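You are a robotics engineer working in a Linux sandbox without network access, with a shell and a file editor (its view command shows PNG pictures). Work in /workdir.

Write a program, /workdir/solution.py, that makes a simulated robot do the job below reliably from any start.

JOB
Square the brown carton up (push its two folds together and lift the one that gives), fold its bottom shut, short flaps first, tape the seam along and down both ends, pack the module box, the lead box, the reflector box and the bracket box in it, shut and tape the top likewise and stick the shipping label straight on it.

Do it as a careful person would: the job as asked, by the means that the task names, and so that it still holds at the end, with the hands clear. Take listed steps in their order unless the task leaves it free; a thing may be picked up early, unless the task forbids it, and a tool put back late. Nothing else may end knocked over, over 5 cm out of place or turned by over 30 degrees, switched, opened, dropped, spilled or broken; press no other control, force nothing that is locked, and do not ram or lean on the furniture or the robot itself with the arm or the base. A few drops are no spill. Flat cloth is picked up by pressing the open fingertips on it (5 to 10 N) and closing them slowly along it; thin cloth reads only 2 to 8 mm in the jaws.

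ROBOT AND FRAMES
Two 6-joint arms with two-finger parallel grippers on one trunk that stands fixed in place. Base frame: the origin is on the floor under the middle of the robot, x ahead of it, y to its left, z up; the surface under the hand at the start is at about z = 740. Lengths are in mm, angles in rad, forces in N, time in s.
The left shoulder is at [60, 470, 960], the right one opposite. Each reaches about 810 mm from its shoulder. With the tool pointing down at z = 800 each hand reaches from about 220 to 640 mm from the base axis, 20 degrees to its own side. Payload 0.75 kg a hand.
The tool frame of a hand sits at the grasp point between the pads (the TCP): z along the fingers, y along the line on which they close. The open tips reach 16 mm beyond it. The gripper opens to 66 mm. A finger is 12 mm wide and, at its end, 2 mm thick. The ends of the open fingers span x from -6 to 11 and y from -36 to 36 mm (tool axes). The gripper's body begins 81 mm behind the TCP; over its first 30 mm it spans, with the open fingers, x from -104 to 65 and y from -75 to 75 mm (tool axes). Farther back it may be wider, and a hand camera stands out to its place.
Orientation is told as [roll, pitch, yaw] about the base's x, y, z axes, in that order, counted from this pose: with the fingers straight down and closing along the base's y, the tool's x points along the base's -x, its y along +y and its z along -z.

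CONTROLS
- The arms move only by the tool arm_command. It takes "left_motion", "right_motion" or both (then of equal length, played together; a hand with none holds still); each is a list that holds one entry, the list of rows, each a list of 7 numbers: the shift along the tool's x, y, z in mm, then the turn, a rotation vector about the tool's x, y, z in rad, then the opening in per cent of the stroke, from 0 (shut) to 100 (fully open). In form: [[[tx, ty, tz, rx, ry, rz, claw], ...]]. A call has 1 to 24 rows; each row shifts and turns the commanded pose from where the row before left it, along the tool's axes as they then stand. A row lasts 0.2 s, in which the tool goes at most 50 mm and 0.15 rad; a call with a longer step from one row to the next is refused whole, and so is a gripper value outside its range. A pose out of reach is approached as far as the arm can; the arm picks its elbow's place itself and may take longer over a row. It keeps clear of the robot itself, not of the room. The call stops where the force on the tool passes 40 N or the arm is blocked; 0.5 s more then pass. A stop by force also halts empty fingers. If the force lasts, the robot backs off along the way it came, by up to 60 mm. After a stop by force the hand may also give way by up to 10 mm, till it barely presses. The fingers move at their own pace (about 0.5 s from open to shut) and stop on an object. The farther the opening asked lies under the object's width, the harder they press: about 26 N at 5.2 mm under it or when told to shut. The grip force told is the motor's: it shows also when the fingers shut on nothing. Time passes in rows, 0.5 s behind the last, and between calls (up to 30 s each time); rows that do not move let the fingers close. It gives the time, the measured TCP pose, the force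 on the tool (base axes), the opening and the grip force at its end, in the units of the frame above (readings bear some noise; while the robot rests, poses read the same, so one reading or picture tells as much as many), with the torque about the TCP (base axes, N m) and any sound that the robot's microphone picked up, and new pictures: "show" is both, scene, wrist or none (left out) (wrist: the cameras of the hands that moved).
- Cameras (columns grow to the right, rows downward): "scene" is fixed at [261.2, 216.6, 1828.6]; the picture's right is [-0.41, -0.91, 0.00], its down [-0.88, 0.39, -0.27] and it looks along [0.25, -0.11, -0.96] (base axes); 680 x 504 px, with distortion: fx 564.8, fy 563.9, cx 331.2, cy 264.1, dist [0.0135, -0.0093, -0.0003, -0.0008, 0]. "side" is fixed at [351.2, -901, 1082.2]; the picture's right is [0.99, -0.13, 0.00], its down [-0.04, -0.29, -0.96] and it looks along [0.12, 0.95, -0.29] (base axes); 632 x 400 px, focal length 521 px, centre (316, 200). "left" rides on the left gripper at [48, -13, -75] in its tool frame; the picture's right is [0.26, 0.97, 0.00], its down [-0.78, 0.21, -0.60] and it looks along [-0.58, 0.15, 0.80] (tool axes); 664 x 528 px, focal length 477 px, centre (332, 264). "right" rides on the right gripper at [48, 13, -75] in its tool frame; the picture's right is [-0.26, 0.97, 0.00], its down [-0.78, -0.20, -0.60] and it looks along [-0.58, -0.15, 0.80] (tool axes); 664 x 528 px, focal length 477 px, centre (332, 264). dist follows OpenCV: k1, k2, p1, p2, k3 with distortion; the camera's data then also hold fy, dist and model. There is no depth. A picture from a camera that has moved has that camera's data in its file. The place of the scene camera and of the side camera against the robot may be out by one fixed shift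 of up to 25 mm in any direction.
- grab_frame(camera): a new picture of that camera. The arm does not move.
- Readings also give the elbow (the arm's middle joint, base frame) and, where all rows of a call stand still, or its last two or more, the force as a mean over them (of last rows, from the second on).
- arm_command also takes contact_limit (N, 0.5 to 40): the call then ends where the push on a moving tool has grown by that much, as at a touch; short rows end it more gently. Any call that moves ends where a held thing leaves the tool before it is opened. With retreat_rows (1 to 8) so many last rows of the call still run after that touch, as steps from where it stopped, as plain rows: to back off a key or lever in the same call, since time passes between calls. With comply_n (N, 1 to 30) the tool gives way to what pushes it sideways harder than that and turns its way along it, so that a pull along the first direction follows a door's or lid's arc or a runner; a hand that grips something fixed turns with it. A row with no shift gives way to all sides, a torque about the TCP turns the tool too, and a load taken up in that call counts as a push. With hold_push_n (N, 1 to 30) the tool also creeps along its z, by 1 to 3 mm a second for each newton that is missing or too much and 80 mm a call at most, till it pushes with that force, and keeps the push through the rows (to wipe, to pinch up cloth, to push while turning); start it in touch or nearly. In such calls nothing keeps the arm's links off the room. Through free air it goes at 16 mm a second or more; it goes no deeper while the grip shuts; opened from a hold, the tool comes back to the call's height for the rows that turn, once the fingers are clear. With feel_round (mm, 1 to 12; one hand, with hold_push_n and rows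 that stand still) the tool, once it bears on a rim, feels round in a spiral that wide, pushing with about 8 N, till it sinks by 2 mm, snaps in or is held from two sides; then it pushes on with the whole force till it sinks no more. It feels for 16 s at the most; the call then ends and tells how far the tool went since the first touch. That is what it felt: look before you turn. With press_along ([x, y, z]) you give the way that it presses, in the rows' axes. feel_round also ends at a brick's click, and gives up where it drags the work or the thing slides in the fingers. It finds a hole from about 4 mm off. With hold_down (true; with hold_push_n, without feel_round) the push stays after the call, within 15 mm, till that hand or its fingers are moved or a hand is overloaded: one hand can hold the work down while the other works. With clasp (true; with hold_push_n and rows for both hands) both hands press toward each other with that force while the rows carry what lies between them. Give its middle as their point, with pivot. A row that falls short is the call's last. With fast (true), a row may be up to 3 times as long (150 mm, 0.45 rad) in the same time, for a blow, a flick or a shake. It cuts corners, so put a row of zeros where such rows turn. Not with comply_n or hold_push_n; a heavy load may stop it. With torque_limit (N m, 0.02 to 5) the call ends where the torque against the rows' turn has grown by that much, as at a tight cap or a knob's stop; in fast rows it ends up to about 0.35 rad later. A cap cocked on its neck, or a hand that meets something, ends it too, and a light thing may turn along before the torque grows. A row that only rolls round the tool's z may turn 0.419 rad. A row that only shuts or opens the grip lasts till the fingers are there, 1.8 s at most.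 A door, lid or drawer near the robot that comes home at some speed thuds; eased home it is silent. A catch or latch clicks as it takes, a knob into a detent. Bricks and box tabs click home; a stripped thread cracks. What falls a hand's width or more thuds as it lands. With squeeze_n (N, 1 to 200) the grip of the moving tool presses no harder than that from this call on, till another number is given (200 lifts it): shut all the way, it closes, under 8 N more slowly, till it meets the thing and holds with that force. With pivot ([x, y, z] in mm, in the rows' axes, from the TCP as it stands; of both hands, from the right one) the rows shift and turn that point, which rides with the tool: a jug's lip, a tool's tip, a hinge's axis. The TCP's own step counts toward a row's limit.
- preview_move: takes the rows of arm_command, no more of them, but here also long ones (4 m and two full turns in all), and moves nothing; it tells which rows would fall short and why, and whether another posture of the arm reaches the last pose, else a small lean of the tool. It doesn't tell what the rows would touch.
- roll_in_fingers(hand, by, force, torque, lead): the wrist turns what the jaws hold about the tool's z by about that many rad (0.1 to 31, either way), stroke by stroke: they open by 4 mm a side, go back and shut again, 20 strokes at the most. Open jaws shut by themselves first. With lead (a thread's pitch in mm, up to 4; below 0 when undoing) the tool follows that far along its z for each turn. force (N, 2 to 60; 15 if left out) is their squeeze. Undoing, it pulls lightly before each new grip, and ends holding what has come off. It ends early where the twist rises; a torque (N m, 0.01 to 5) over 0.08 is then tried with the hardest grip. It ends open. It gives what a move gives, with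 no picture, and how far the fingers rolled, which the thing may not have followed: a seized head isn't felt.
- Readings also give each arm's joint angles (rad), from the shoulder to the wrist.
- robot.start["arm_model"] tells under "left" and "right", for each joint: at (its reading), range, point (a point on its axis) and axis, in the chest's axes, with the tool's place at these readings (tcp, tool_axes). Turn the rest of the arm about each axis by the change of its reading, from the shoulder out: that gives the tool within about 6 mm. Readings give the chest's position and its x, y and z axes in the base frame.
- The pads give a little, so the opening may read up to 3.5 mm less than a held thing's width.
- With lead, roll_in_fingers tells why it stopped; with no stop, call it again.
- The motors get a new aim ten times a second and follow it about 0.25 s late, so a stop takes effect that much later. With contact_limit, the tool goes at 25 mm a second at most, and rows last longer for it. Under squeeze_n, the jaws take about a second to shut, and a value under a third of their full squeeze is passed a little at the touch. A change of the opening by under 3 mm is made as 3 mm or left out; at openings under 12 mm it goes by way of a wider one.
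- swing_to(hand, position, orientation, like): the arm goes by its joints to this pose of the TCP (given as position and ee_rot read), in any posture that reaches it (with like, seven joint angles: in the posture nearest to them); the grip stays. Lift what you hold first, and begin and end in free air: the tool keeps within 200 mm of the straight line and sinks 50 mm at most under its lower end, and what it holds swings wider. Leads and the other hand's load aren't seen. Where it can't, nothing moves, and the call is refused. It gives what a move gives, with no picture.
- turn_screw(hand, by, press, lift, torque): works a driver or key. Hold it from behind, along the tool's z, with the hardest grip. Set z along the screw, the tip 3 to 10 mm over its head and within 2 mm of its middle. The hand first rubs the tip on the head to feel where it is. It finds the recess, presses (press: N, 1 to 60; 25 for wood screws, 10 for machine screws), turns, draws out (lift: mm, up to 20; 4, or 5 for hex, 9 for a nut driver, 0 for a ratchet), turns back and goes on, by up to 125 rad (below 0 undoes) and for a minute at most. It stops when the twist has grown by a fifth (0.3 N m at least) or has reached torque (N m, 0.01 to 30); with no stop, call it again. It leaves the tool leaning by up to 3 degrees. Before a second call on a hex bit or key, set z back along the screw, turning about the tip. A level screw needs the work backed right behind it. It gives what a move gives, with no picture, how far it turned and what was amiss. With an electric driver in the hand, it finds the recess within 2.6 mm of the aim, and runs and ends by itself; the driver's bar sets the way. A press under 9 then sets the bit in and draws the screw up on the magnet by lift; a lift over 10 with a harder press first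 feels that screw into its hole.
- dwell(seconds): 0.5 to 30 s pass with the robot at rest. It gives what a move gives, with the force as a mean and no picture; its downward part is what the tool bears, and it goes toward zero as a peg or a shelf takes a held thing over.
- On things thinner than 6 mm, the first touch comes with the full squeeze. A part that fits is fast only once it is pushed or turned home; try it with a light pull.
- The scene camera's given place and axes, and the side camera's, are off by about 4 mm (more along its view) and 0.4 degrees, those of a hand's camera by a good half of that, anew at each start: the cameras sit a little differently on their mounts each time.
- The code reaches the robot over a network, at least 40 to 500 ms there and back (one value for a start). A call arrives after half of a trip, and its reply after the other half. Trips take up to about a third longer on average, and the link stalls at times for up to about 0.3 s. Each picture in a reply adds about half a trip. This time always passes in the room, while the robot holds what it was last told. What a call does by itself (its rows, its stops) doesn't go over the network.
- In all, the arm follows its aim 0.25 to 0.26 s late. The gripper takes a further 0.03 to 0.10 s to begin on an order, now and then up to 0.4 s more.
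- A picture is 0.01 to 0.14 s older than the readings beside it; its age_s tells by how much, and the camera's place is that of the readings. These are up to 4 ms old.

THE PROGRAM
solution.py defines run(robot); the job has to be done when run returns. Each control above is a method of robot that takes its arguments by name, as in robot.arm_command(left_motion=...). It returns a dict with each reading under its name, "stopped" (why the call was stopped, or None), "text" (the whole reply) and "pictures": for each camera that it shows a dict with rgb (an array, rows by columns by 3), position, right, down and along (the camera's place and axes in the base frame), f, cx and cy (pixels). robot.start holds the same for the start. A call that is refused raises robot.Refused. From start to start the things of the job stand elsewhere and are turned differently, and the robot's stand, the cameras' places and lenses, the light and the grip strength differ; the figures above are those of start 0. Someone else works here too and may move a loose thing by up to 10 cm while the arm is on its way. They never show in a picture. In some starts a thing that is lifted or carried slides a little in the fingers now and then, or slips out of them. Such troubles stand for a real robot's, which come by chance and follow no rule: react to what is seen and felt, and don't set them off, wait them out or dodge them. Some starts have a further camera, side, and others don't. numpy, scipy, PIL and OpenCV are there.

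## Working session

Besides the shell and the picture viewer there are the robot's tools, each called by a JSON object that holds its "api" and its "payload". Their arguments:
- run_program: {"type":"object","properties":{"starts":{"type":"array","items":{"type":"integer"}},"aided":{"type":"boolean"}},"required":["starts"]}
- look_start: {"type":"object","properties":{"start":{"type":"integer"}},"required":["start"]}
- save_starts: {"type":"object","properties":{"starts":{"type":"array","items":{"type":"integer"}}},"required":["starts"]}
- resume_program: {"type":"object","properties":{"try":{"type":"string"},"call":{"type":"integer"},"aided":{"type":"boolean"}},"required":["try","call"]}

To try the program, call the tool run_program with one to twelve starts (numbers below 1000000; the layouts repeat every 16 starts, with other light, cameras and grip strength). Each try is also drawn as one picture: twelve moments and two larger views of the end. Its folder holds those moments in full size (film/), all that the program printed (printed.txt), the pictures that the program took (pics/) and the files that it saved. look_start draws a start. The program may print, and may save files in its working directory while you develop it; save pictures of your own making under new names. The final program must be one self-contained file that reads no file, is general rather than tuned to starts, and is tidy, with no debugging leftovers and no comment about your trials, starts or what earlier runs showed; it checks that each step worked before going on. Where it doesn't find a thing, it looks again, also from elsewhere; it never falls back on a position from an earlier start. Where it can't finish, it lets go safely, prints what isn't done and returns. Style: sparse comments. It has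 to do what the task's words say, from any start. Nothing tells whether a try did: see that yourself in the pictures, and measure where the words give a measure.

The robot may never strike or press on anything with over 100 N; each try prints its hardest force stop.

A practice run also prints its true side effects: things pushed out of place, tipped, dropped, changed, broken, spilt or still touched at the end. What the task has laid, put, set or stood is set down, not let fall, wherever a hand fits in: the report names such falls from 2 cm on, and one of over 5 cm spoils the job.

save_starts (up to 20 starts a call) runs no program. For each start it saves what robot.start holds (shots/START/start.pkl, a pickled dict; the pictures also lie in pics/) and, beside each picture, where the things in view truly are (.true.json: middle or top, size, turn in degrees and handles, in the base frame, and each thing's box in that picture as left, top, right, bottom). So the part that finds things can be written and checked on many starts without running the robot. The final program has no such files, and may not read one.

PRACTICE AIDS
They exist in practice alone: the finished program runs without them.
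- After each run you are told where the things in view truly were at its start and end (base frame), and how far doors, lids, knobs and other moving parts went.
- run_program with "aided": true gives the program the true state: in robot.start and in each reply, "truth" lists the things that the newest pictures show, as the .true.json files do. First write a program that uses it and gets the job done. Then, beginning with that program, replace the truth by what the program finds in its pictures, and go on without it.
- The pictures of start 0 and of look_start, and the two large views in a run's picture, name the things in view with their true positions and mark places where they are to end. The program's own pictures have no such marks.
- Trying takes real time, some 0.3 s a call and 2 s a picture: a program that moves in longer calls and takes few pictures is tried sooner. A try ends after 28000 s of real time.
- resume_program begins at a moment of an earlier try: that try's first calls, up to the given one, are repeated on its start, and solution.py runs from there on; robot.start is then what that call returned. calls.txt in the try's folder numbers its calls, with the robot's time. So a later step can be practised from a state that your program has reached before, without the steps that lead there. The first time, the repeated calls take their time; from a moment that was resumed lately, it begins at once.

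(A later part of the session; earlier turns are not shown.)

```bash
cd /workdir; cat src/c_vision.py src/d_calib.py
```

```text
# ---------------------------------------------------------------- pictures

class View:
    """A picture with its camera."""

    def __init__(self, picture, white=None, arm=None):
        self.rgb = np.asarray(picture["rgb"], np.float32) * (np.float32(1) if white is None else np.float32(white))
        self.T = camera_pose(picture)
        self.focal = vec(picture["f"], picture.get("fy", picture["f"]))
        self.centre = vec(picture["cx"], picture["cy"])
        self.dist = picture.get("dist")
        self.arm, self.opening, self.q = arm, arm and arm.width, None

    def project(self, points, T=None):
        Q = apply(inv(self.T if T is None else T), points)
        u = Q[..., :2] / np.maximum(Q[..., 2:], 1.0)
        if self.dist is not None:
            k1, k2, p1, p2, k3 = self.dist
            x, y = u[..., :1], u[..., 1:]
            r = np.minimum(x * x + y * y, 1.5)
            u = u * (1 + r * (k1 + r * (k2 + r * k3))) + np.concatenate(
                [2 * p1 * x * y + p2 * (r + 2 * x * x), p1 * (r + 2 * y * y) + 2 * p2 * x * y], -1)
        return u * self.focal + self.centre

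    def rays(self, pixels):
        u = (np.asarray(pixels, float) - self.centre) / self.focal
        if self.dist is not None:
            u = cv2.undistortPoints(u.reshape(-1, 1, 2), np.eye(3), np.asarray(self.dist, float)).reshape(u.shape)
        return np.concatenate([u, np.ones_like(u[..., :1])], -1) @ self.T[:3, :3].T

    def on_plane(self, pixels, z):
        d = self.rays(pixels)
        return self.T[:3, 3] + d * (z - self.T[2, 3]) / d[..., 2:]

    def sample(self, image, pixels, outside=0):
        g = np.clip(pixels, -9, 9000).astype(np.float32)
        return cv2.remap(image, g[..., 0], g[..., 1], cv2.INTER_LINEAR, borderValue=outside)

    def flatten(self, frame, xs, ys, image=None):
        """The picture as it falls on the frame's xy plane; rows go with xs, columns with ys."""
        X, Y = np.meshgrid(xs, ys, indexing="ij")
        return self.sample(self.rgb if image is None else image,
                           self.project(apply(frame, np.stack([X, Y, 0 * X], -1))))

    def warmth(self):
        return (self.rgb[..., 0] - self.rgb[..., 2]) / (self.rgb.sum(2) + 40)

    def brightness(self):
        return np.log(self.rgb.sum(2) + 30)

    def colours(self):
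        """Hue (-30 to 330 degrees), saturation and value."""
        h, s, v = cv2.split(cv2.cvtColor(cv2.GaussianBlur(self.rgb, (0, 0), 0.6) / 255, cv2.COLOR_RGB2HSV))
        return (h + 30) % 360 - 30, s, v

    def tinted(self, low, high, saturation):
        h, s, v = self.colours()
        return (h > low) & (h < high) & (s > saturation) & (v > 0.12)

    def pale(self):
        _, s, v = self.colours()
        return (s < 0.16) & (v > 0.68)

    def cover(self, bodies):
        """Where convex bodies, given by their corners, lie in the picture."""
        mask = np.zeros(self.rgb.shape[:2], np.uint8)
        for corners in bodies:
            if apply(inv(self.T), corners)[:, 2].max() > 20:
                pixels = np.clip(self.project(corners), -5000, 5000)
                cv2.fillConvexPoly(mask, cv2.convexHull(np.int32(np.round(pixels * 16))), 1, shift=4)
        return mask > 0

    def shade(self, solids):
        return self.cover(solid.corners() for solid in solids)

    def fingers(self):
        """Where a hand's own fingers fill its picture."""
        if not self.arm:
            return np.zeros(self.rgb.shape[:2], bool)
        points = apply(self.T @ inv(self.arm.mount), finger_points(self.opening))
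        near = grown(self.cover([points[0::2], points[1::2]]), 6)
        dark = (self.rgb.sum(2) < 190) & (np.abs(self.warmth()) < 0.06) & grown(near, 70)
        return near | grown(cv2.morphologyEx(np.uint8(dark), cv2.MORPH_OPEN, np.ones((15, 15))), 4)


def grown(mask, by):
    return cv2.dilate(mask.astype(np.uint8), np.ones((2 * by + 1, 2 * by + 1))) > 0


def blobs(mask, least):
    """The mask with its larger patches filled out to their hulls, and the patches' middles."""
    filled, middles = np.zeros(mask.shape, np.uint8), []
    closed = cv2.morphologyEx(mask.astype(np.uint8), cv2.MORPH_CLOSE, np.ones((5, 5)))
    for contour in cv2.findContours(closed, cv2.RETR_EXTERNAL, cv2.CHAIN_APPROX_SIMPLE)[0]:
        hull = cv2.convexHull(contour)
        m = cv2.moments(hull)
        if m["m00"] > least:
            cv2.fillConvexPoly(filled, hull, 1)
            middles.append(vec(m["m10"], m["m01"]) / m["m00"])
    return filled > 0, middles


def agreement(view, solids, mask, hidden):
    """How well the solids cover the mask about them, and how much of them is in sight."""
    model = view.shade(solids)
    seen = model & ~hidden
    either = seen | (mask & ~hidden & grown(model, 4 + int(np.sqrt(model.sum()) / 8)))
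    whole = np.vstack([view.project(solid.corners()) for solid in solids])
    framed = np.clip(whole, 0, mask.shape[::-1])
    inside = np.divide(*(cv2.contourArea(cv2.convexHull(np.float32(u))) + 1 for u in (framed, whole)))
    return (seen & mask).sum() / (either.sum() + 1), inside * seen.sum() / (model.sum() + 1)


def contour_of(view, solids, hidden):
    """The solids' outer contour as weights on their corners, with its normals."""
    corners = [view.project(solid.corners()) for solid in solids]
    total, first = sum(len(u) for u in corners), 0
    weights, normals = [np.zeros((0, total))], [np.zeros((0, 2))]
    for u in corners:
        hull = cv2.convexHull(np.float32(u), returnPoints=False).ravel()
        for i, j in zip(hull, np.roll(hull, -1)):
            n = int(min(np.linalg.norm(u[j] - u[i]) / 3 + 0.6, 60))
            if n:
                w = np.zeros((n, total))
                w[:, first + j] = (np.arange(n) + 0.5) / n
                w[:, first + i] = 1 - w[:, first + j]
                weights.append(w)
                normals.append([unit((u[j] - u[i])[::-1] * (1, -1))] * n)
        first += len(u)
    weights, normals = np.vstack(weights), np.vstack(normals)
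    beyond = weights @ np.vstack(corners) + 2.5 * normals
    covered = map_coordinates(np.uint8(view.shade(solids) | hidden), beyond.T[::-1], order=0, cval=1)
    return weights[covered == 0], normals[covered == 0]


def fit_outline(view, mask, hidden, shape, guess, spread):
    """The values for which the solids of shape(values) have the mask's outline."""
    gap = np.subtract(*(cv2.distanceTransform(np.uint8(m), cv2.DIST_L2, 5) for m in (~mask, mask)))
    gap -= 0.5 * np.sign(gap)
    x, spread = vec(*guess), vec(*spread)

    def pixels(values):
        return view.project(np.vstack([solid.corners() for solid in shape(values)]))

    for scale in (24, 16, 12, 8, 6, 4, 3, 2, 1.5, 1.2, 1.2):
        weights, normals = contour_of(view, shape(x), hidden)
        u = pixels(x)
        off = map_coordinates(gap, (weights @ u).T[::-1], order=1, mode="nearest")
        J = np.column_stack([(weights @ (pixels(x + 0.01 * step) - u) * normals).sum(1) * 100
                             for step in np.diag(spread)])
        w = 0.5 / (1 + (off / scale) ** 2) / max(1, scale / 3)
        x = x - spread * np.linalg.solve(J.T * w @ J + np.eye(len(x)), J.T @ (w * off) + (x - guess) / spread)
    return x


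def best_fit(view, mask, hidden, shape, guesses, spread, fits=2):
    """Fits from the likeliest guesses. Gives the agreement, the share in sight and the values."""
    ranked = sorted(guesses, key=lambda x: -np.prod(agreement(view, shape(x), mask, hidden)))
    fitted = [fit_outline(view, mask, hidden, shape, guess, spread) for guess in ranked[:fits]]
    found = [(*agreement(view, shape(x), mask, hidden), x) for x in fitted]
    return max(found, key=lambda f: f[0] * f[1] ** 0.25, default=(0.0, 0.0, None))


def outline(segments, spacing):
    """Points, directions and kinds along (from, to, kind) segments."""
    P, D, K = [], [], []
    for a, b, kind in segments:
        a, b = vec(*a), vec(*b)
        n = max(2, int(np.linalg.norm(b - a) / spacing) + 1)
        P.append(np.linspace(a, b, n))
        D += [unit(b - a)] * n
        K += [kind] * n
    return np.vstack(P), np.array(D), np.array(K)


def search(view, T, P, D, reach, score, hidden):
    """Seeks the best score across each point's line. Gives which were found, where, and the normals."""
    u = view.project(P, T)
    t = view.project(P + D, T) - u
    t /= np.linalg.norm(t, axis=1, keepdims=True) + 1e-9
    n = np.column_stack([t[:, 1], -t[:, 0]])
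    s = np.arange(-reach - 8, reach + 9)
    grid = u[:, None] + n[:, None] * s[None, :, None]

    def profile(image, outside=0):
        return np.mean([view.sample(image, grid + k * t[:, None], outside) for k in (-3, -1.5, 0, 1.5, 3)], 0)

    value = score(profile)
    value[cv2.dilate((profile(hidden, 1) > 0).astype(np.uint8), np.ones((1, 5))) > 0] = 0
    value[:, :8] = value[:, -8:] = 0
    i = value.argmax(1).clip(1, len(s) - 2)
    a, b, c = (value[np.arange(len(P)), i + k] for k in (-1, 0, 1))
    offset = s[i] + 0.5 * (a - c) / (a - 2 * b + c - 1e-9)
    return (b > 1) & (a > 0) & (c > 0), u + n * offset[:, None], n


# ---------------------------------------------------------------- calibration on the flat carton

LENGTH, WIDTH, HEIGHT, FLAP = 220.0, 150.0, 101.0, 76.0
RIM_X = HEIGHT / 2 + FLAP
CARD = vec(170, 140, 103)
RIM, CREASE = 0, 1


def flat_outline():
    """Rims and creases of the flat carton, from the middle of the wall that it lies on."""
    segments = []
    for s in (1, -1):
        for a, b, kind in [((126.5, -250, 11.5), (126.5, -50, 11.5), RIM), ((126.5, -30, 3), (126.5, 100, 3), RIM),
                           ((120, 107.3, 5), (58, 107.3, 5), RIM), ((58, -257, 11.5), (120, -257, 11.5), RIM),
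                           ((42, 110, 6), (8, 110, 6), RIM), ((8, -260.4, 11.5), (42, -260.4, 11.5), RIM),
                           ((56, -40, 11), (116, -40, 11), CREASE), ((8, -40, 11), (40, -40, 11), CREASE),
                           ((50.5, -250, 12), (50.5, -50, 12), CREASE), ((47, -30, 11), (47, 100, 7), CREASE)]:
            a, b = vec(*a) * (s, 1, 1), vec(*b) * (s, 1, 1)
            segments.append((a, b, kind) if s > 0 else (b, a, kind))
    return outline(segments, 14)


FLAT = flat_outline()
FLAT_MIDDLE = vec(0, -75, 8)


def match_flat(view, frame, reaches):
    """Fits the camera to the flat carton at `frame`. Gives the matched points and how well they fit."""
    P, D, kinds = apply(frame, FLAT[0]), FLAT[1] @ frame[:3, :3].T, FLAT[2]
    warmth, brightness, hidden = view.warmth(), view.brightness(), np.float32(view.fingers())
    blur = np.clip(2.2 * view.focal[0] / np.linalg.norm(view.T[:3, 3] - frame[:3, 3]), 1.5, 3)

    def score(profile):
        rim = gaussian_filter1d(profile(warmth), 1.5, axis=1, order=1) / 0.02
        crease = gaussian_filter1d(profile(brightness), blur, axis=1, order=2) / 0.0008
        return np.where(kinds[:, None] == RIM, rim, crease)

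    x = np.zeros(6)
    for reach in reaches:
        ok, found, n = search(view, nudged(view.T, x), P, D, reach, score, hidden)
        ok &= (kinds == RIM) | (reach < 20)
        if ok.sum() < 20:
            return None
        fit = least_squares(lambda v: np.r_[((view.project(P[ok], nudged(view.T, v)) - found[ok]) * n[ok]).sum(1),
                                            v[:3] / (30 if reach < 20 else 8), v[3:] * 10],
                            x, loss="soft_l1", f_scale=max(1, reach / 10))
        x = fit.x
    good = np.abs(fit.fun[:-6]) < 1.5
    if good.sum() < 70 or good.mean() < 0.75:
        return None
    return FLAT[0][ok][good], found[ok][good], n[ok][good]


def spot_flat(view):
    """The flat carton's frame, roughly, from the scene camera."""
    cell = 4.0
    xs, ys = np.arange(60, 860, cell), np.arange(-560, 560, cell)
    rgb = view.flatten(pose((0, 0, TABLE + 8)), xs, ys)
    total = rgb.sum(2) + 1
    warm = (rgb[..., 0] - rgb[..., 2]) / total
    green = (rgb[..., 1] - rgb[..., 2]) / total
    card = ((warm > 0.11) & (warm < 0.36) & (green > 0.3 * warm) & (green < 0.75 * warm) & (total > 130))
    card = card.astype(np.float32)
    g = np.arange(-62, 63) * cell
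    best = (0, None)
    for yaw in rad(np.arange(-44, 45, 2)):
        u = np.abs(g[:, None] * np.cos(yaw) + g[None] * np.sin(yaw))
        v = np.abs(-g[:, None] * np.sin(yaw) + g[None] * np.cos(yaw))
        inner = (u < 126) & (v < 185)
        kernel = (inner * 2.0 - ((u < 146) & (v < 205))).astype(np.float32) / inner.sum()
        match = cv2.filter2D(card, -1, kernel, borderType=cv2.BORDER_CONSTANT)
        i, j = np.unravel_index(match.argmax(), match.shape)
        if match[i, j] > best[0]:
            best = (match[i, j], planar(xs[i], ys[j], yaw) @ pose((0, -FLAT_MIDDLE[1], 0)))
    return best[1] if best[0] > 0.55 else None


def aim_camera(arm, eye, target, spin):
    """The tool pose that puts the arm's camera at `eye`, looking at `target`."""
    along = unit(target - eye)
    right = unit(np.cross(vec(np.cos(spin), np.sin(spin), 0), along))
    return pose(eye, np.column_stack([right, np.cross(along, right), along])) @ inv(arm.mount)


def survey_postures(arm, frame, count, rng):
    """Postures that show the flat carton and differ as much as they can."""
    middle = apply(frame, FLAT_MIDDLE)
    found = []
    for _ in range(4000):
        eye = middle + (rng.uniform(-170, 70), arm.side * rng.uniform(-100, 290), rng.uniform(220, 400))
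        T = aim_camera(arm, eye, middle, rng.uniform(-np.pi, np.pi))
        if T[2, 3] < 900 or T[2, 2] > -0.45 or np.linalg.norm(eye - middle) < 310:
            continue
        body = apply(T, [(-104, 0, -110), (0, 0, -200), (0, 0, 0)])
        if body[:, 0].min() < 230 or body[:, 0].max() > middle[0] + 130:
            continue
        found += [q for q in arm.postures(T) if margin(q) > 0.2 and q[2] > 0.55 and abs(q[3]) < 1.45 and q[4] > 0.3]
    check(len(found) >= count, "the carton lies out of the hands' sight")
    found = np.array(found)
    scaled = (found - found.mean(0)) / found.std(0)
    chosen = [np.linalg.norm(scaled, axis=1).argmax()]
    while len(chosen) < count:
        chosen.append(np.linalg.norm(scaled[:, None] - scaled[chosen], axis=2).min(1).argmax())
    return sorted(found[chosen], key=lambda q: q[5])


def adjust(rig, scene, shots, frame):
    """Solves for both arms' errors, the scene camera's and the carton's place from all matches."""
    arm_spread = np.r_[rad([1.2, 1, 1, 3, 3, 4]), [5] * 3, rad([0.6] * 3), [2] * 3, rad([0.3] * 3)]
    spread = np.r_[arm_spread, arm_spread, [14] * 3, rad([0.45] * 3), 300, 300, 1]

    def unpack(v):
        x = v * spread
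        for k, arm in enumerate(rig.arms):
            arm.calibrate(x[18 * k:18 * k + 18])
        return x[36:42], nudged(frame, np.r_[x[42:44], 0, 0, 0, x[44]])

    def misses(v):
        error, placed = unpack(v)
        out = []
        for view, (P, found, n) in shots:
            arm = view.arm
            T = arm.place(view.q) @ arm.lens @ arm.mount if arm else nudged(scene, error)
            out.append(((view.project(apply(placed, P), T) - found) * n).sum(1))
        return out

    v = least_squares(lambda v: np.concatenate([0.4 * m for m in misses(v)] + [v]), np.zeros(len(spread)),
                      loss="soft_l1", f_scale=1.0, max_nfev=25).x
    spreads = [float(np.sqrt(np.mean(m ** 2))) for m in misses(v)]
    rig.scene_error, placed = unpack(v)
    return placed, spreads


def parked(arm):
    return min(arm.backward(pose((210, 660 * arm.side, 1080), DOWN)), key=lambda q: abs(q[3]))


def scene_of_flat(rig):
    """The scene picture with the arms aside, the flat carton's frame and its matched outline."""
    for arm in rig.arms:
        if np.abs(arm.aim - parked(arm)).max() > 0.05:
            check(rig.swing(arm, parked(arm)), f"the {arm.name} arm cannot swing aside")
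    view = rig.look()
    frame = spot_flat(view)
    match = frame is not None and match_flat(view, frame, (14, 8, 5, 4))
    check(match, "the flat carton is not in sight")
    return view, frame, match


def card_colour(view, match):
    hull = cv2.convexHull(np.int32(match[1]))
    inside = cv2.fillConvexPoly(np.zeros(view.rgb.shape[:2], np.uint8), hull, 1) > 0
    return np.median(view.rgb[inside & ~view.fingers()], axis=0)


def calibrate(job):
    """Calibrates arms, cameras and their colours on the flat carton."""
    rig = job.rig
    rig.scene_error = np.zeros(6)
    view, frame, match = scene_of_flat(rig)
    shots = [(view, match)]
    for arm in rig.arms:
        for q in survey_postures(arm, frame, 8, job.rng):
            if rig.swing(arm, q):
                rig.wait(0.5)
                view = rig.look(arm)
                match = match_flat(view, frame, (80, 50, 30, 16, 8, 6))
                shots += [(view, match)] * bool(match)
        check(sum(view.arm is arm for view, _ in shots) >= 5, f"the {arm.name} camera saw too little of the carton")
        check(apart(scene_of_flat(rig)[1], frame)[0] < 7, "the carton was moved")
    frame, spreads = adjust(rig, shots[0][0].T, shots, frame)
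    check(np.median(spreads) < 1.5 and max(spreads) < 4, "the cameras disagree")
    for name, arm in (("scene", None), ("left", rig.left), ("right", rig.right)):
        rig.white[name] = CARD / np.median([card_colour(*shot) for shot in shots if shot[0].arm is arm], axis=0)
    job.carton = Carton(frame, angle=2.0, lying=True)
```

```bash
cd /workdir; cat src/e_things.py src/dev.py
```

```text
# ---------------------------------------------------------------- the things of the job

BOXES = {"module box": (150, 58, 36), "lead box": (80, 55, 30),
         "reflector box": (70, 52, 22), "bracket box": (76, 44, 32)}
# hue from, hue to, least saturation
TINTS = {"module box": (17, 37, 0.52), "lead box": (41, 66, 0.42), "reflector box": (-18, 14, 0.4),
         "bracket box": (210, 242, 0.42), "tape gun": (-18, 14, 0.42)}
ROLLER, ROLL, HANDLE = vec(142, -50, 0), vec(37, 9.5, 0), vec(-88.5, -18, 0)
GUN_LEVEL, LABEL_LEVEL = 29.0, 75.0
LABEL = (114, 76, 0.4)
BOARD, BOARD_LEAN = (427, 305), rad(30)
CARD_THICK = 3.4
# heights of the long flaps' hinges, standing on the open top flaps and on the shut bottom
BOTTOM_UP, UPRIGHT = FLAP + HEIGHT, HEIGHT + CARD_THICK / 2


def gun_solids(T):
    return [Solid(T @ pose(ROLL), (106, 106, 58), 53), Solid(T @ pose(HANDLE), (130, 22, 34)),
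            Solid(T @ pose(ROLLER), (24, 24, 54), 12), Solid(T @ pose((108, -22, 0), rot_z(-0.6)), (85, 44, 54))]


def gun_red(T):
    return [Solid(T @ pose(ROLL + 24.5 * EZ), (72, 72, 2), 36), Solid(T @ pose(HANDLE), (129, 22, 34), 3)]


def board_plate(T, thick=4.0):
    return [Solid(T @ pose(R=rot_y(BOARD_LEAN)) @ pose((thick / 2, 0, BOARD[1] / 2)), (thick, *BOARD))]


class Carton:
    """Where the carton is and how it is folded. Its frame has x along the seam and z toward the open end.

    Sides 0 to 3 face +y, -x, -y and +x. Angles are in degrees.
    """

    def __init__(self, place, level=BOTTOM_UP, angle=90.0, lying=False, short=0.0, long=0.0):
        self.place, self.level, self.angle, self.lying = place, level, angle, lying
        self.short, self.long = short, long

    def but(self, **changes):
        return Carton(**{**vars(self), **changes})

    def frame(self):
        """A lying carton's place is the middle of the wall beneath, with x toward its top flaps."""
        if not self.lying:
            return self.place
        a = rad(self.angle)
        return self.place @ pose((RIM_X, -WIDTH / 2 * np.cos(a), WIDTH / 2 * np.sin(a) + CARD_THICK),
                                 np.column_stack([-EY, EZ, -EX]))

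    def corner(self, k):
        a = rad(self.angle)
        ahead = LENGTH / 2 * (1 - 2 * (k % 2)) + WIDTH / 2 * np.cos(a)
        return vec(ahead, WIDTH / 2 * np.sin(a), 0) * (1 - 2 * (k % 4 // 2))

    def wall(self, k):
        """A frame at the foot of a side, in the middle of the card, with x inward."""
        a, b = self.corner(k), self.corner(k + 1)
        along = unit(a - b)
        inward = np.cross(along, EZ)
        return self.frame() @ pose((a + b - CARD_THICK * inward) / 2, np.column_stack([inward, along, EZ]))

    def flap(self, k, fold):
        """A frame in a flap's hinge, with z along the flap and x out of its inner face."""
        return self.wall(k) @ pose((0, 0, self.level - 4 * (k % 2)), rot_y(rad(fold)))

    def panels(self, thick=CARD_THICK, sides=range(4)):
        """Walls and flaps, thickened outward."""
        found, out = [], (CARD_THICK - thick) / 2
        for k in sides:
            span, fold = (WIDTH, self.short) if k % 2 else (LENGTH, self.long)
            overlap = 2 * CARD_THICK * np.sin(rad(self.angle))
            found += [Solid(self.wall(k) @ pose((out, 0, self.level / 2)), (thick, span + overlap, self.level)),
                      Solid(self.flap(k, fold) @ pose((out, 0, FLAP / 2)), (thick, span - 6, FLAP))]
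        return found

    def seen(self):
        floor = [Solid(self.place @ pose((0, 0, 4)), (LENGTH, WIDTH, 8))] * (self.level == UPRIGHT)
        lid = [Solid(self.place @ pose((0, 0, self.level)), (LENGTH, WIDTH, 2))] * (self.long > 80)
        return self.panels() + floor + lid

    def bulk(self):
        T = self.place
        corners = apply(inv(T), np.vstack([panel.corners() for panel in self.panels()]))
        low, high = corners.min(0), corners.max(0)
        return Solid(T @ pose((low + high) / 2), high - low)


def flat_values(T):
    return vec(T[0, 3], T[1, 3], heading(T))


class Job:
    """What is known of the table, and the looking that keeps it up to date."""

    def __init__(self, rig):
        self.rig = rig
        self.rng = np.random.default_rng(1)
        self.carton = self.board = self.edge = None
        self.places, self.sizes = {}, {name: vec(*size) for name, size in BOXES.items()}
        self.loose = ["tape gun", "label", *BOXES]
        self.packed = {}
        self.held = {}

    def shape(self, name, T):
        if name == "tape gun":
            return gun_solids(T)
        if name == "label":
            return [Solid(T, (*LABEL[:2], 4)), Solid(T @ pose((26, 0, -LABEL_LEVEL / 2)), (122, 124, LABEL_LEVEL))]
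        return [Solid(T, self.sizes[name])]

    def things(self, *skip):
        return [solid for name, T in self.places.items() if name not in skip for solid in self.shape(name, T)]

    def solids(self, *skip):
        """All that stands on the table but the carton."""
        return self.things(*skip) + board_plate(self.board, 120.0)

    def in_hands(self, skip=None):
        return [solid for arm, (name, hold) in self.held.items() if arm is not skip
                for solid in self.shape(name, arm.place() @ inv(hold))]

    def take_up(self, arm, name, hold, points, weight):
        self.held[arm] = name, hold
        self.places.pop(name, None)
        arm.carried = apply(inv(hold), points)
        arm.load = [(-weight * EZ, apply(inv(hold), points.mean(0)))]

    def let_go(self, arm):
        self.held.pop(arm, None)
        arm.carried, arm.load = np.zeros((0, 3)), []

    def go(self, arm, posture, opening=None):
        """Takes an arm through free air to a posture."""
        if opening is not None and abs(arm.claw * STROKE / 100 - opening) > 1:
            self.rig.grip(arm, opening)
        travel(self.rig, arm, posture, self.solids() + self.in_hands(arm) + [self.carton.bulk()])

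    def park(self, *arms):
        for arm in arms or self.rig.arms:
            if arm not in self.held and np.abs(arm.aim - parked(arm)).max() > 0.05:
                self.go(arm, parked(arm))

    def peek(self, arm, target, directions, distance=260.0):
        """A hand camera's picture of the target; directions list (azimuth, tilt) as for lean, best first."""
        options = []
        for k, (azimuth, tilt) in enumerate(directions):
            for spin in (180, 0, 90, 270):
                T = aim_camera(arm, target - distance * lean(azimuth, tilt), target, rad(azimuth + spin + 1))
                options.append((k / 4, [T], None))
        solids = self.solids() + self.in_hands() + [self.carton.bulk(), TOP] + arm_solids(self.rig.other(arm))
        self.go(arm, choose(arm, options, OPEN_HAND, solids, 40)[1], STROKE)
        self.rig.wait(0.5)
        return self.rig.look(arm)

    def overlook(self, arm, target):
        """A picture of the target from above, on the arm's side of it."""
        toward = azimuth_of(target - arm.shoulder)
        return self.peek(arm, target, [(toward + turn, tilt) for tilt in (30, 45, 15) for turn in (0, 30, -30)], 330)

    def hidden(self, view, solids):
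        arms = [solid for arm in self.rig.arms if arm is not view.arm for solid in arm_solids(arm)]
        return grown(view.shade(arms + [PLATE]), 4) | grown(view.shade(solids), 2) | view.fingers()

    def on_table(self, point):
        return self.edge - 20 < point[0] < self.edge + 560 and abs(point[1]) < 680

    def sight(self, view, name):
        """Looks for a thing in a picture, first where it was. Tells whether it is in sight."""
        alike = [] if name == "label" else self.things(name, "label") + self.in_hands()
        hidden = self.hidden(view, alike + [self.carton.bulk()])
        mask, middles = blobs((view.pale() if name == "label" else view.tinted(*TINTS[name])) & ~hidden, 120)
        if name in BOXES:
            a, b, c = BOXES[name]
            forms = [(size, size[2] / 2) for size in (self.sizes[name], *map(np.array, ((a, b, c), (a, c, b), (b, c, a))))]
        else:
            forms = [(LABEL, LABEL_LEVEL) if name == "label" else (None, GUN_LEVEL)]

        def guesses(size, level):
            points = [view.on_plane(middle, TABLE + (2 * level - 4 if size is None else level)) for middle in middles]
            yaws = rad(np.arange(-180, 180, 15) if size is None else np.arange(-90, 90, 30))
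            return [vec(*(p - rot_z(yaw) @ ROLL * (size is None))[:2], yaw)
                    for p in points if self.on_table(p) for yaw in yaws]

        trials = [(*forms[0], [flat_values(self.places[name])], 0.45)] if name in self.places else []
        for size, level, starts, least in trials + [(*form, guesses(*form), 0.8) for form in forms]:
            def shape(x):
                T = planar(*x, TABLE + level)
                return gun_red(T) if size is None else [Solid(T, size)]

            fit, share, x = best_fit(view, mask, hidden, shape, starts, (30, 30, 0.5), 3)
            if fit > 0.82 and share > least:
                self.places[name] = planar(*x, TABLE + level)
                if name in BOXES:
                    self.sizes[name] = size
                elif name == "label":
                    self.places[name] = toward_feeder(view, self.places[name])
                return True
        return False

    def sight_carton(self, view, expected, free=(), wide=True):
        """Fits each of these cartons to a picture, with some of its angles free. Gives the best, or None."""
        mask = cv2.GaussianBlur(view.warmth(), (0, 0), 0.7) > 0.052
        hidden = self.hidden(view, self.things("label") + self.in_hands())
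        spread = (30, 30, 0.3, *[15] * len(free))
        shifts = [np.r_[dx, dy, rad(turn), [0] * len(free)] for dx in range(-120, 121, 40)
                  for dy in range(-120, 121, 40) for turn in (-40, -20, 0, 20, 40)]
        best = (0.88, None)
        for steps in ([0], shifts)[:1 + wide]:
            for carton in expected:
                def moved(x):
                    return carton.but(place=planar(*x[:3]), **dict(zip(free, x[3:])))

                first = np.r_[flat_values(carton.place), [getattr(carton, name) for name in free]]
                fit, share, x = best_fit(view, mask, hidden, lambda v: moved(v).seen(),
                                         [first + step for step in steps], spread, 4)
                if fit > best[0] and share > 0.3:
                    best = (fit, moved(x))
            if best[0] > 0.93:
                break
        return best[1]

    def sight_fixtures(self, view):
        """Finds the table's front edge and the instruction board."""
        xs, ys = np.arange(120, 420, 2.0), np.arange(-450, 450, 4.0)
        top = view.flatten(pose((0, 0, TABLE)), xs, ys, np.float32(view.tinted(185, 240, 0.09)))
        self.edge = xs[np.argmax(np.convolve(top.mean(1) > 0.25, np.ones(10))[9:] > 9.5)]
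        guesses = [vec(self.edge + dx, y, 0) for dx in (440, 490, 540) for y in range(-200, 201, 80)]
        fit, _, x = best_fit(view, blobs(view.pale(), 6000)[0], self.hidden(view, []),
                             lambda v: board_plate(planar(*v)), guesses, (40, 60, 0.2))
        check(fit > 0.75, "the instruction board is not in sight")
        self.board = planar(*x)

    def glance(self):
        """Makes sure, from where the arms are, that nothing has been moved meanwhile."""
        view, before = self.rig.look(), dict(self.places)
        for name, T in before.items():
            if name in self.loose and self.sight(view, name):
                check(apart(T, self.places[name])[0] < 25, f"the {name} was moved")
                self.places[name] = T
        seen = self.sight_carton(view, [self.carton], wide=False)
        if seen is None:
            seen = self.sight_carton(view, [self.carton])
        check(seen is None or apart(seen.place, self.carton.place)[0] < 25, "the carton was moved")

    def find(self, name, view):
        """Finds a thing in the scene picture or, failing that, with the hands' cameras."""
        if self.sight(view, name):
            return
        spots = [vec(self.edge + dx, y, TABLE) for y in (300, -300, 500, -500, 100, -100) for dx in (120, 300)]
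        for spot in ([self.places[name][:3, 3]] if name in self.places else []) + spots:
            arm = self.rig.left if spot[1] > 0 else self.rig.right
            try:
                found = arm not in self.held and self.sight(self.overlook(arm, spot), name)
            except Failed:
                continue
            self.park(arm)
            if found:
                return
        raise Failed(f"the {name} is nowhere in sight")

    def survey(self, *expected, free=(), wanted=()):
        """Stands back and looks at the whole table. The carton has to be one of those expected."""
        self.park()
        view, expected = self.rig.look(), expected or [self.carton]
        for _ in range(2):
            for name in self.loose:
                self.sight(view, name)
            seen = self.sight_carton(view, expected, free)
            if seen is None or apart(seen.place, self.carton.place)[0] < 25:
                break
            self.carton = seen
        for arm in self.rig.arms:
            if seen is None and arm not in self.held:
                seen = self.sight_carton(self.overlook(arm, self.carton.bulk().T[:3, 3]), expected, free)
                self.park(arm)
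        check(seen, "the carton is not as it should be")
        self.carton = seen
        for name in wanted:
            self.find(name, view)


def toward_feeder(view, T):
    """The label's frame, turned so that its x points to the dark feeder under it."""
    ends = [view.flatten(T, side * np.arange(63.0, 78, 3), np.arange(-40.0, 41, 8)).mean() for side in (1, -1)]
    return T if ends[0] <= ends[1] else T @ pose(R=rot_z(np.pi))


def take_stock(job):
    job.sight_fixtures(job.rig.look())
    job.survey(wanted=job.loose)


# ---- development harness
import os, pickle, time, json
np.set_printoptions(precision=1, suppress=True, linewidth=200)
class Counted:
    def __init__(self, robot):
        self._r = robot; self.n = 0; self.start = robot.start; self.Refused = robot.Refused; self.last = robot.start; self.truth = {}
    def __getattr__(self, name):
        f = getattr(self._r, name)
        def g(**k):
            r = f(**k); self.n += 1
            if 'time' in r: self.last = r
            extra = [l for l in r.get('text', '').split('\n') if l and not l.startswith(('time', 'left_', 'right_', 'chest', 'stopped', 'picture')) and 'joints allow' not in l and 'stops so far' not in l]
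            if extra and name != 'grab_frame': print(f'   #{self.n} {name}:', ' | '.join(extra)[:260])
            if r.get('pictures'):
                self.truth = {t['name'].replace('brown carton ', ''): t for t in r.get('truth', [])}
            return r
        return g
def _enc(o):
    if isinstance(o, (list, tuple)): return type(o)(_enc(v) for v in o)
    if isinstance(o, dict): return {k: _enc(v) for k, v in o.items()}
    return o
class _P(pickle.Pickler):
    def persistent_id(self, o):
        if isinstance(o, type) and globals().get(o.__name__) is o and o.__module__ == Counted.__module__: return 'cls:' + o.__name__
        if isinstance(o, Counted): return 'robot'
def checkpoint(job, name):
    robot = job.rig.robot
    _P(open(f'ck_{name}.pkl', 'wb')).dump((robot.n, job))
    print(f'== checkpoint {name}: call {robot.n} t {robot.last["time"]}')
def restore(robot, path):
    class U(pickle.Unpickler):
        def persistent_load(self, k): return robot if k == 'robot' else globals()[k[4:]]
    n, job = U(open('/workdir/runs/' + path, 'rb')).load()
    if robot is not None: robot.n = n
    return job
class Bag: pass
def keep(name, obj): _P(open(name + '.pkl', 'wb')).dump((0, obj))
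def best(arm, T, lim=0.05):
    qs = [q for q in arm.postures(T) if margin(q) > lim]
    return min(qs, key=lambda q: abs(q[3]) + 0.3 * abs(q[5])) if qs else None
def report(arm, tag=''):
    r = RIG.robot.last; P = arm.place(); G = arm.goal()
    print(f'{tag} [{RIG.robot.n}] {arm.name} at', P[:3, 3], 'err', P[:3, 3] - G[:3, 3], 'dq', np.degrees(arm.q - arm.aim), 'F', r[arm.name + '_contact_force'], 'w', arm.width)
def angles(tag=''):
    T = RIG.robot.truth
    print(tag, ' '.join(f"{''.join(w[0] for w in k.split())}={t['now']:.0f}" for k, t in sorted(T.items()) if 'now' in t), [(k, t['centre'], t['yaw'], t['tilt']) for k, t in T.items() if k in ('brown carton', 'red tape gun')])
def snap(*cams):
    tr = {}
    for c in cams or ('scene', 'side'):
        RIG.call('grab_frame', camera=c); tr.update(RIG.robot.truth)
    RIG.robot.truth = tr
def quiet_truth(): pass
TIP = vec(3, 0, 16)
def tip_pose(F, p, along, across, tip=TIP):
    R = tool_axes(along, across)
    return F @ pose(vec(*p) - R @ tip, R)
def true_solids(off, skip=()):
    out = []
    for k, t in RIG.robot.truth.items():
        if k in skip or 'size' not in t or 'centre' not in t or k == 'brown carton': continue
        T = pose(vec(*t['centre']) + off, rot_z(rad(t['yaw'])))
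        out += gun_solids(T) if 'gun' in k else [Solid(T, t['size'])]
    return out
def preview(arm, *poses):
    rows = []; told = arm.told; q = arm.aim
    for T in poses:
        q = arm.solve(T, q); N = arm.forward(q); D = inv(told) @ N; told = N
        rows.append([*D[:3, 3].tolist(), *to_rotvec(D[:3, :3]).tolist(), arm.claw])
    return RIG.robot._r.preview_move(**{arm.name + '_motion': [rows]})['text']
def stances(azs, tilts, rolls):
    for a in azs:
        for t in tilts:
            for r in rolls: yield lean(a, t), vec(np.cos(rad(r)), np.sin(rad(r)), 0)
def true_carton(T=None):
    """Frame (origin mid tube; x = flat frame X i.e. toward top, y left, z front->back) and wall angle from truth."""
    T = T or RIG.robot.truth
    th = [t['now'] if 'back' not in k else 180 - t['now'] for k, t in T.items() if k.endswith('wall')]
    a = rad(th[0]) if th else np.pi / 2
    c, s = np.cos(a), np.sin(a)
    walls = dict(front=vec(0, 75 * c, -75 * s - 1.7), back=vec(0, -75 * c, 75 * s + 1.7), left=vec(0, 110 + 1.7 * s, 1.7 * c), right=vec(0, -110 - 1.7 * s, -1.7 * c))
    P, Q = [], []
    for k, t in T.items():
        w = k.split()
        if k == 'brown carton': P.append(walls['front']); Q.append(t['centre'])
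        elif w[-1] == 'wall': P.append(walls[w[0]]); Q.append(t['centre'])
        elif w[-1] == 'flap': P.append(walls[w[0]] + EX * (50.5 if w[0] in ('front', 'back') else 46.5) * (1 if w[1] == 'top' else -1)); Q.append(t['pivot'])
    if len(P) < 3: return None, None
    P, Q = np.array(P), np.array(Q)
    R = Rotation.align_vectors(Q - Q.mean(0), P - P.mean(0))[0].as_matrix()
    return pose(Q.mean(0) - R @ P.mean(0), R), np.degrees(a)
def state(tag='', cams=('scene', 'side')):
    if cams: snap(*cams)
    T = RIG.robot.truth; C, th = true_carton()
    fl = ' '.join(f"{''.join(w[0] for w in k.split()[:2])}={t['now']:.0f}" for k, t in sorted(T.items()) if k.endswith('flap'))
    if C is None: print(tag, 'unseen', fl); return
    R = C[:3, :3]
    print(f'{tag} [{RIG.robot.n}] mid', C[:3, 3], 'axis', (100 * R[:, 0]).round().astype(int), f'yaw {np.degrees(np.arctan2(-R[0, 1], R[1, 1])):.0f} th {th:.0f}', fl)
    return C, th
```

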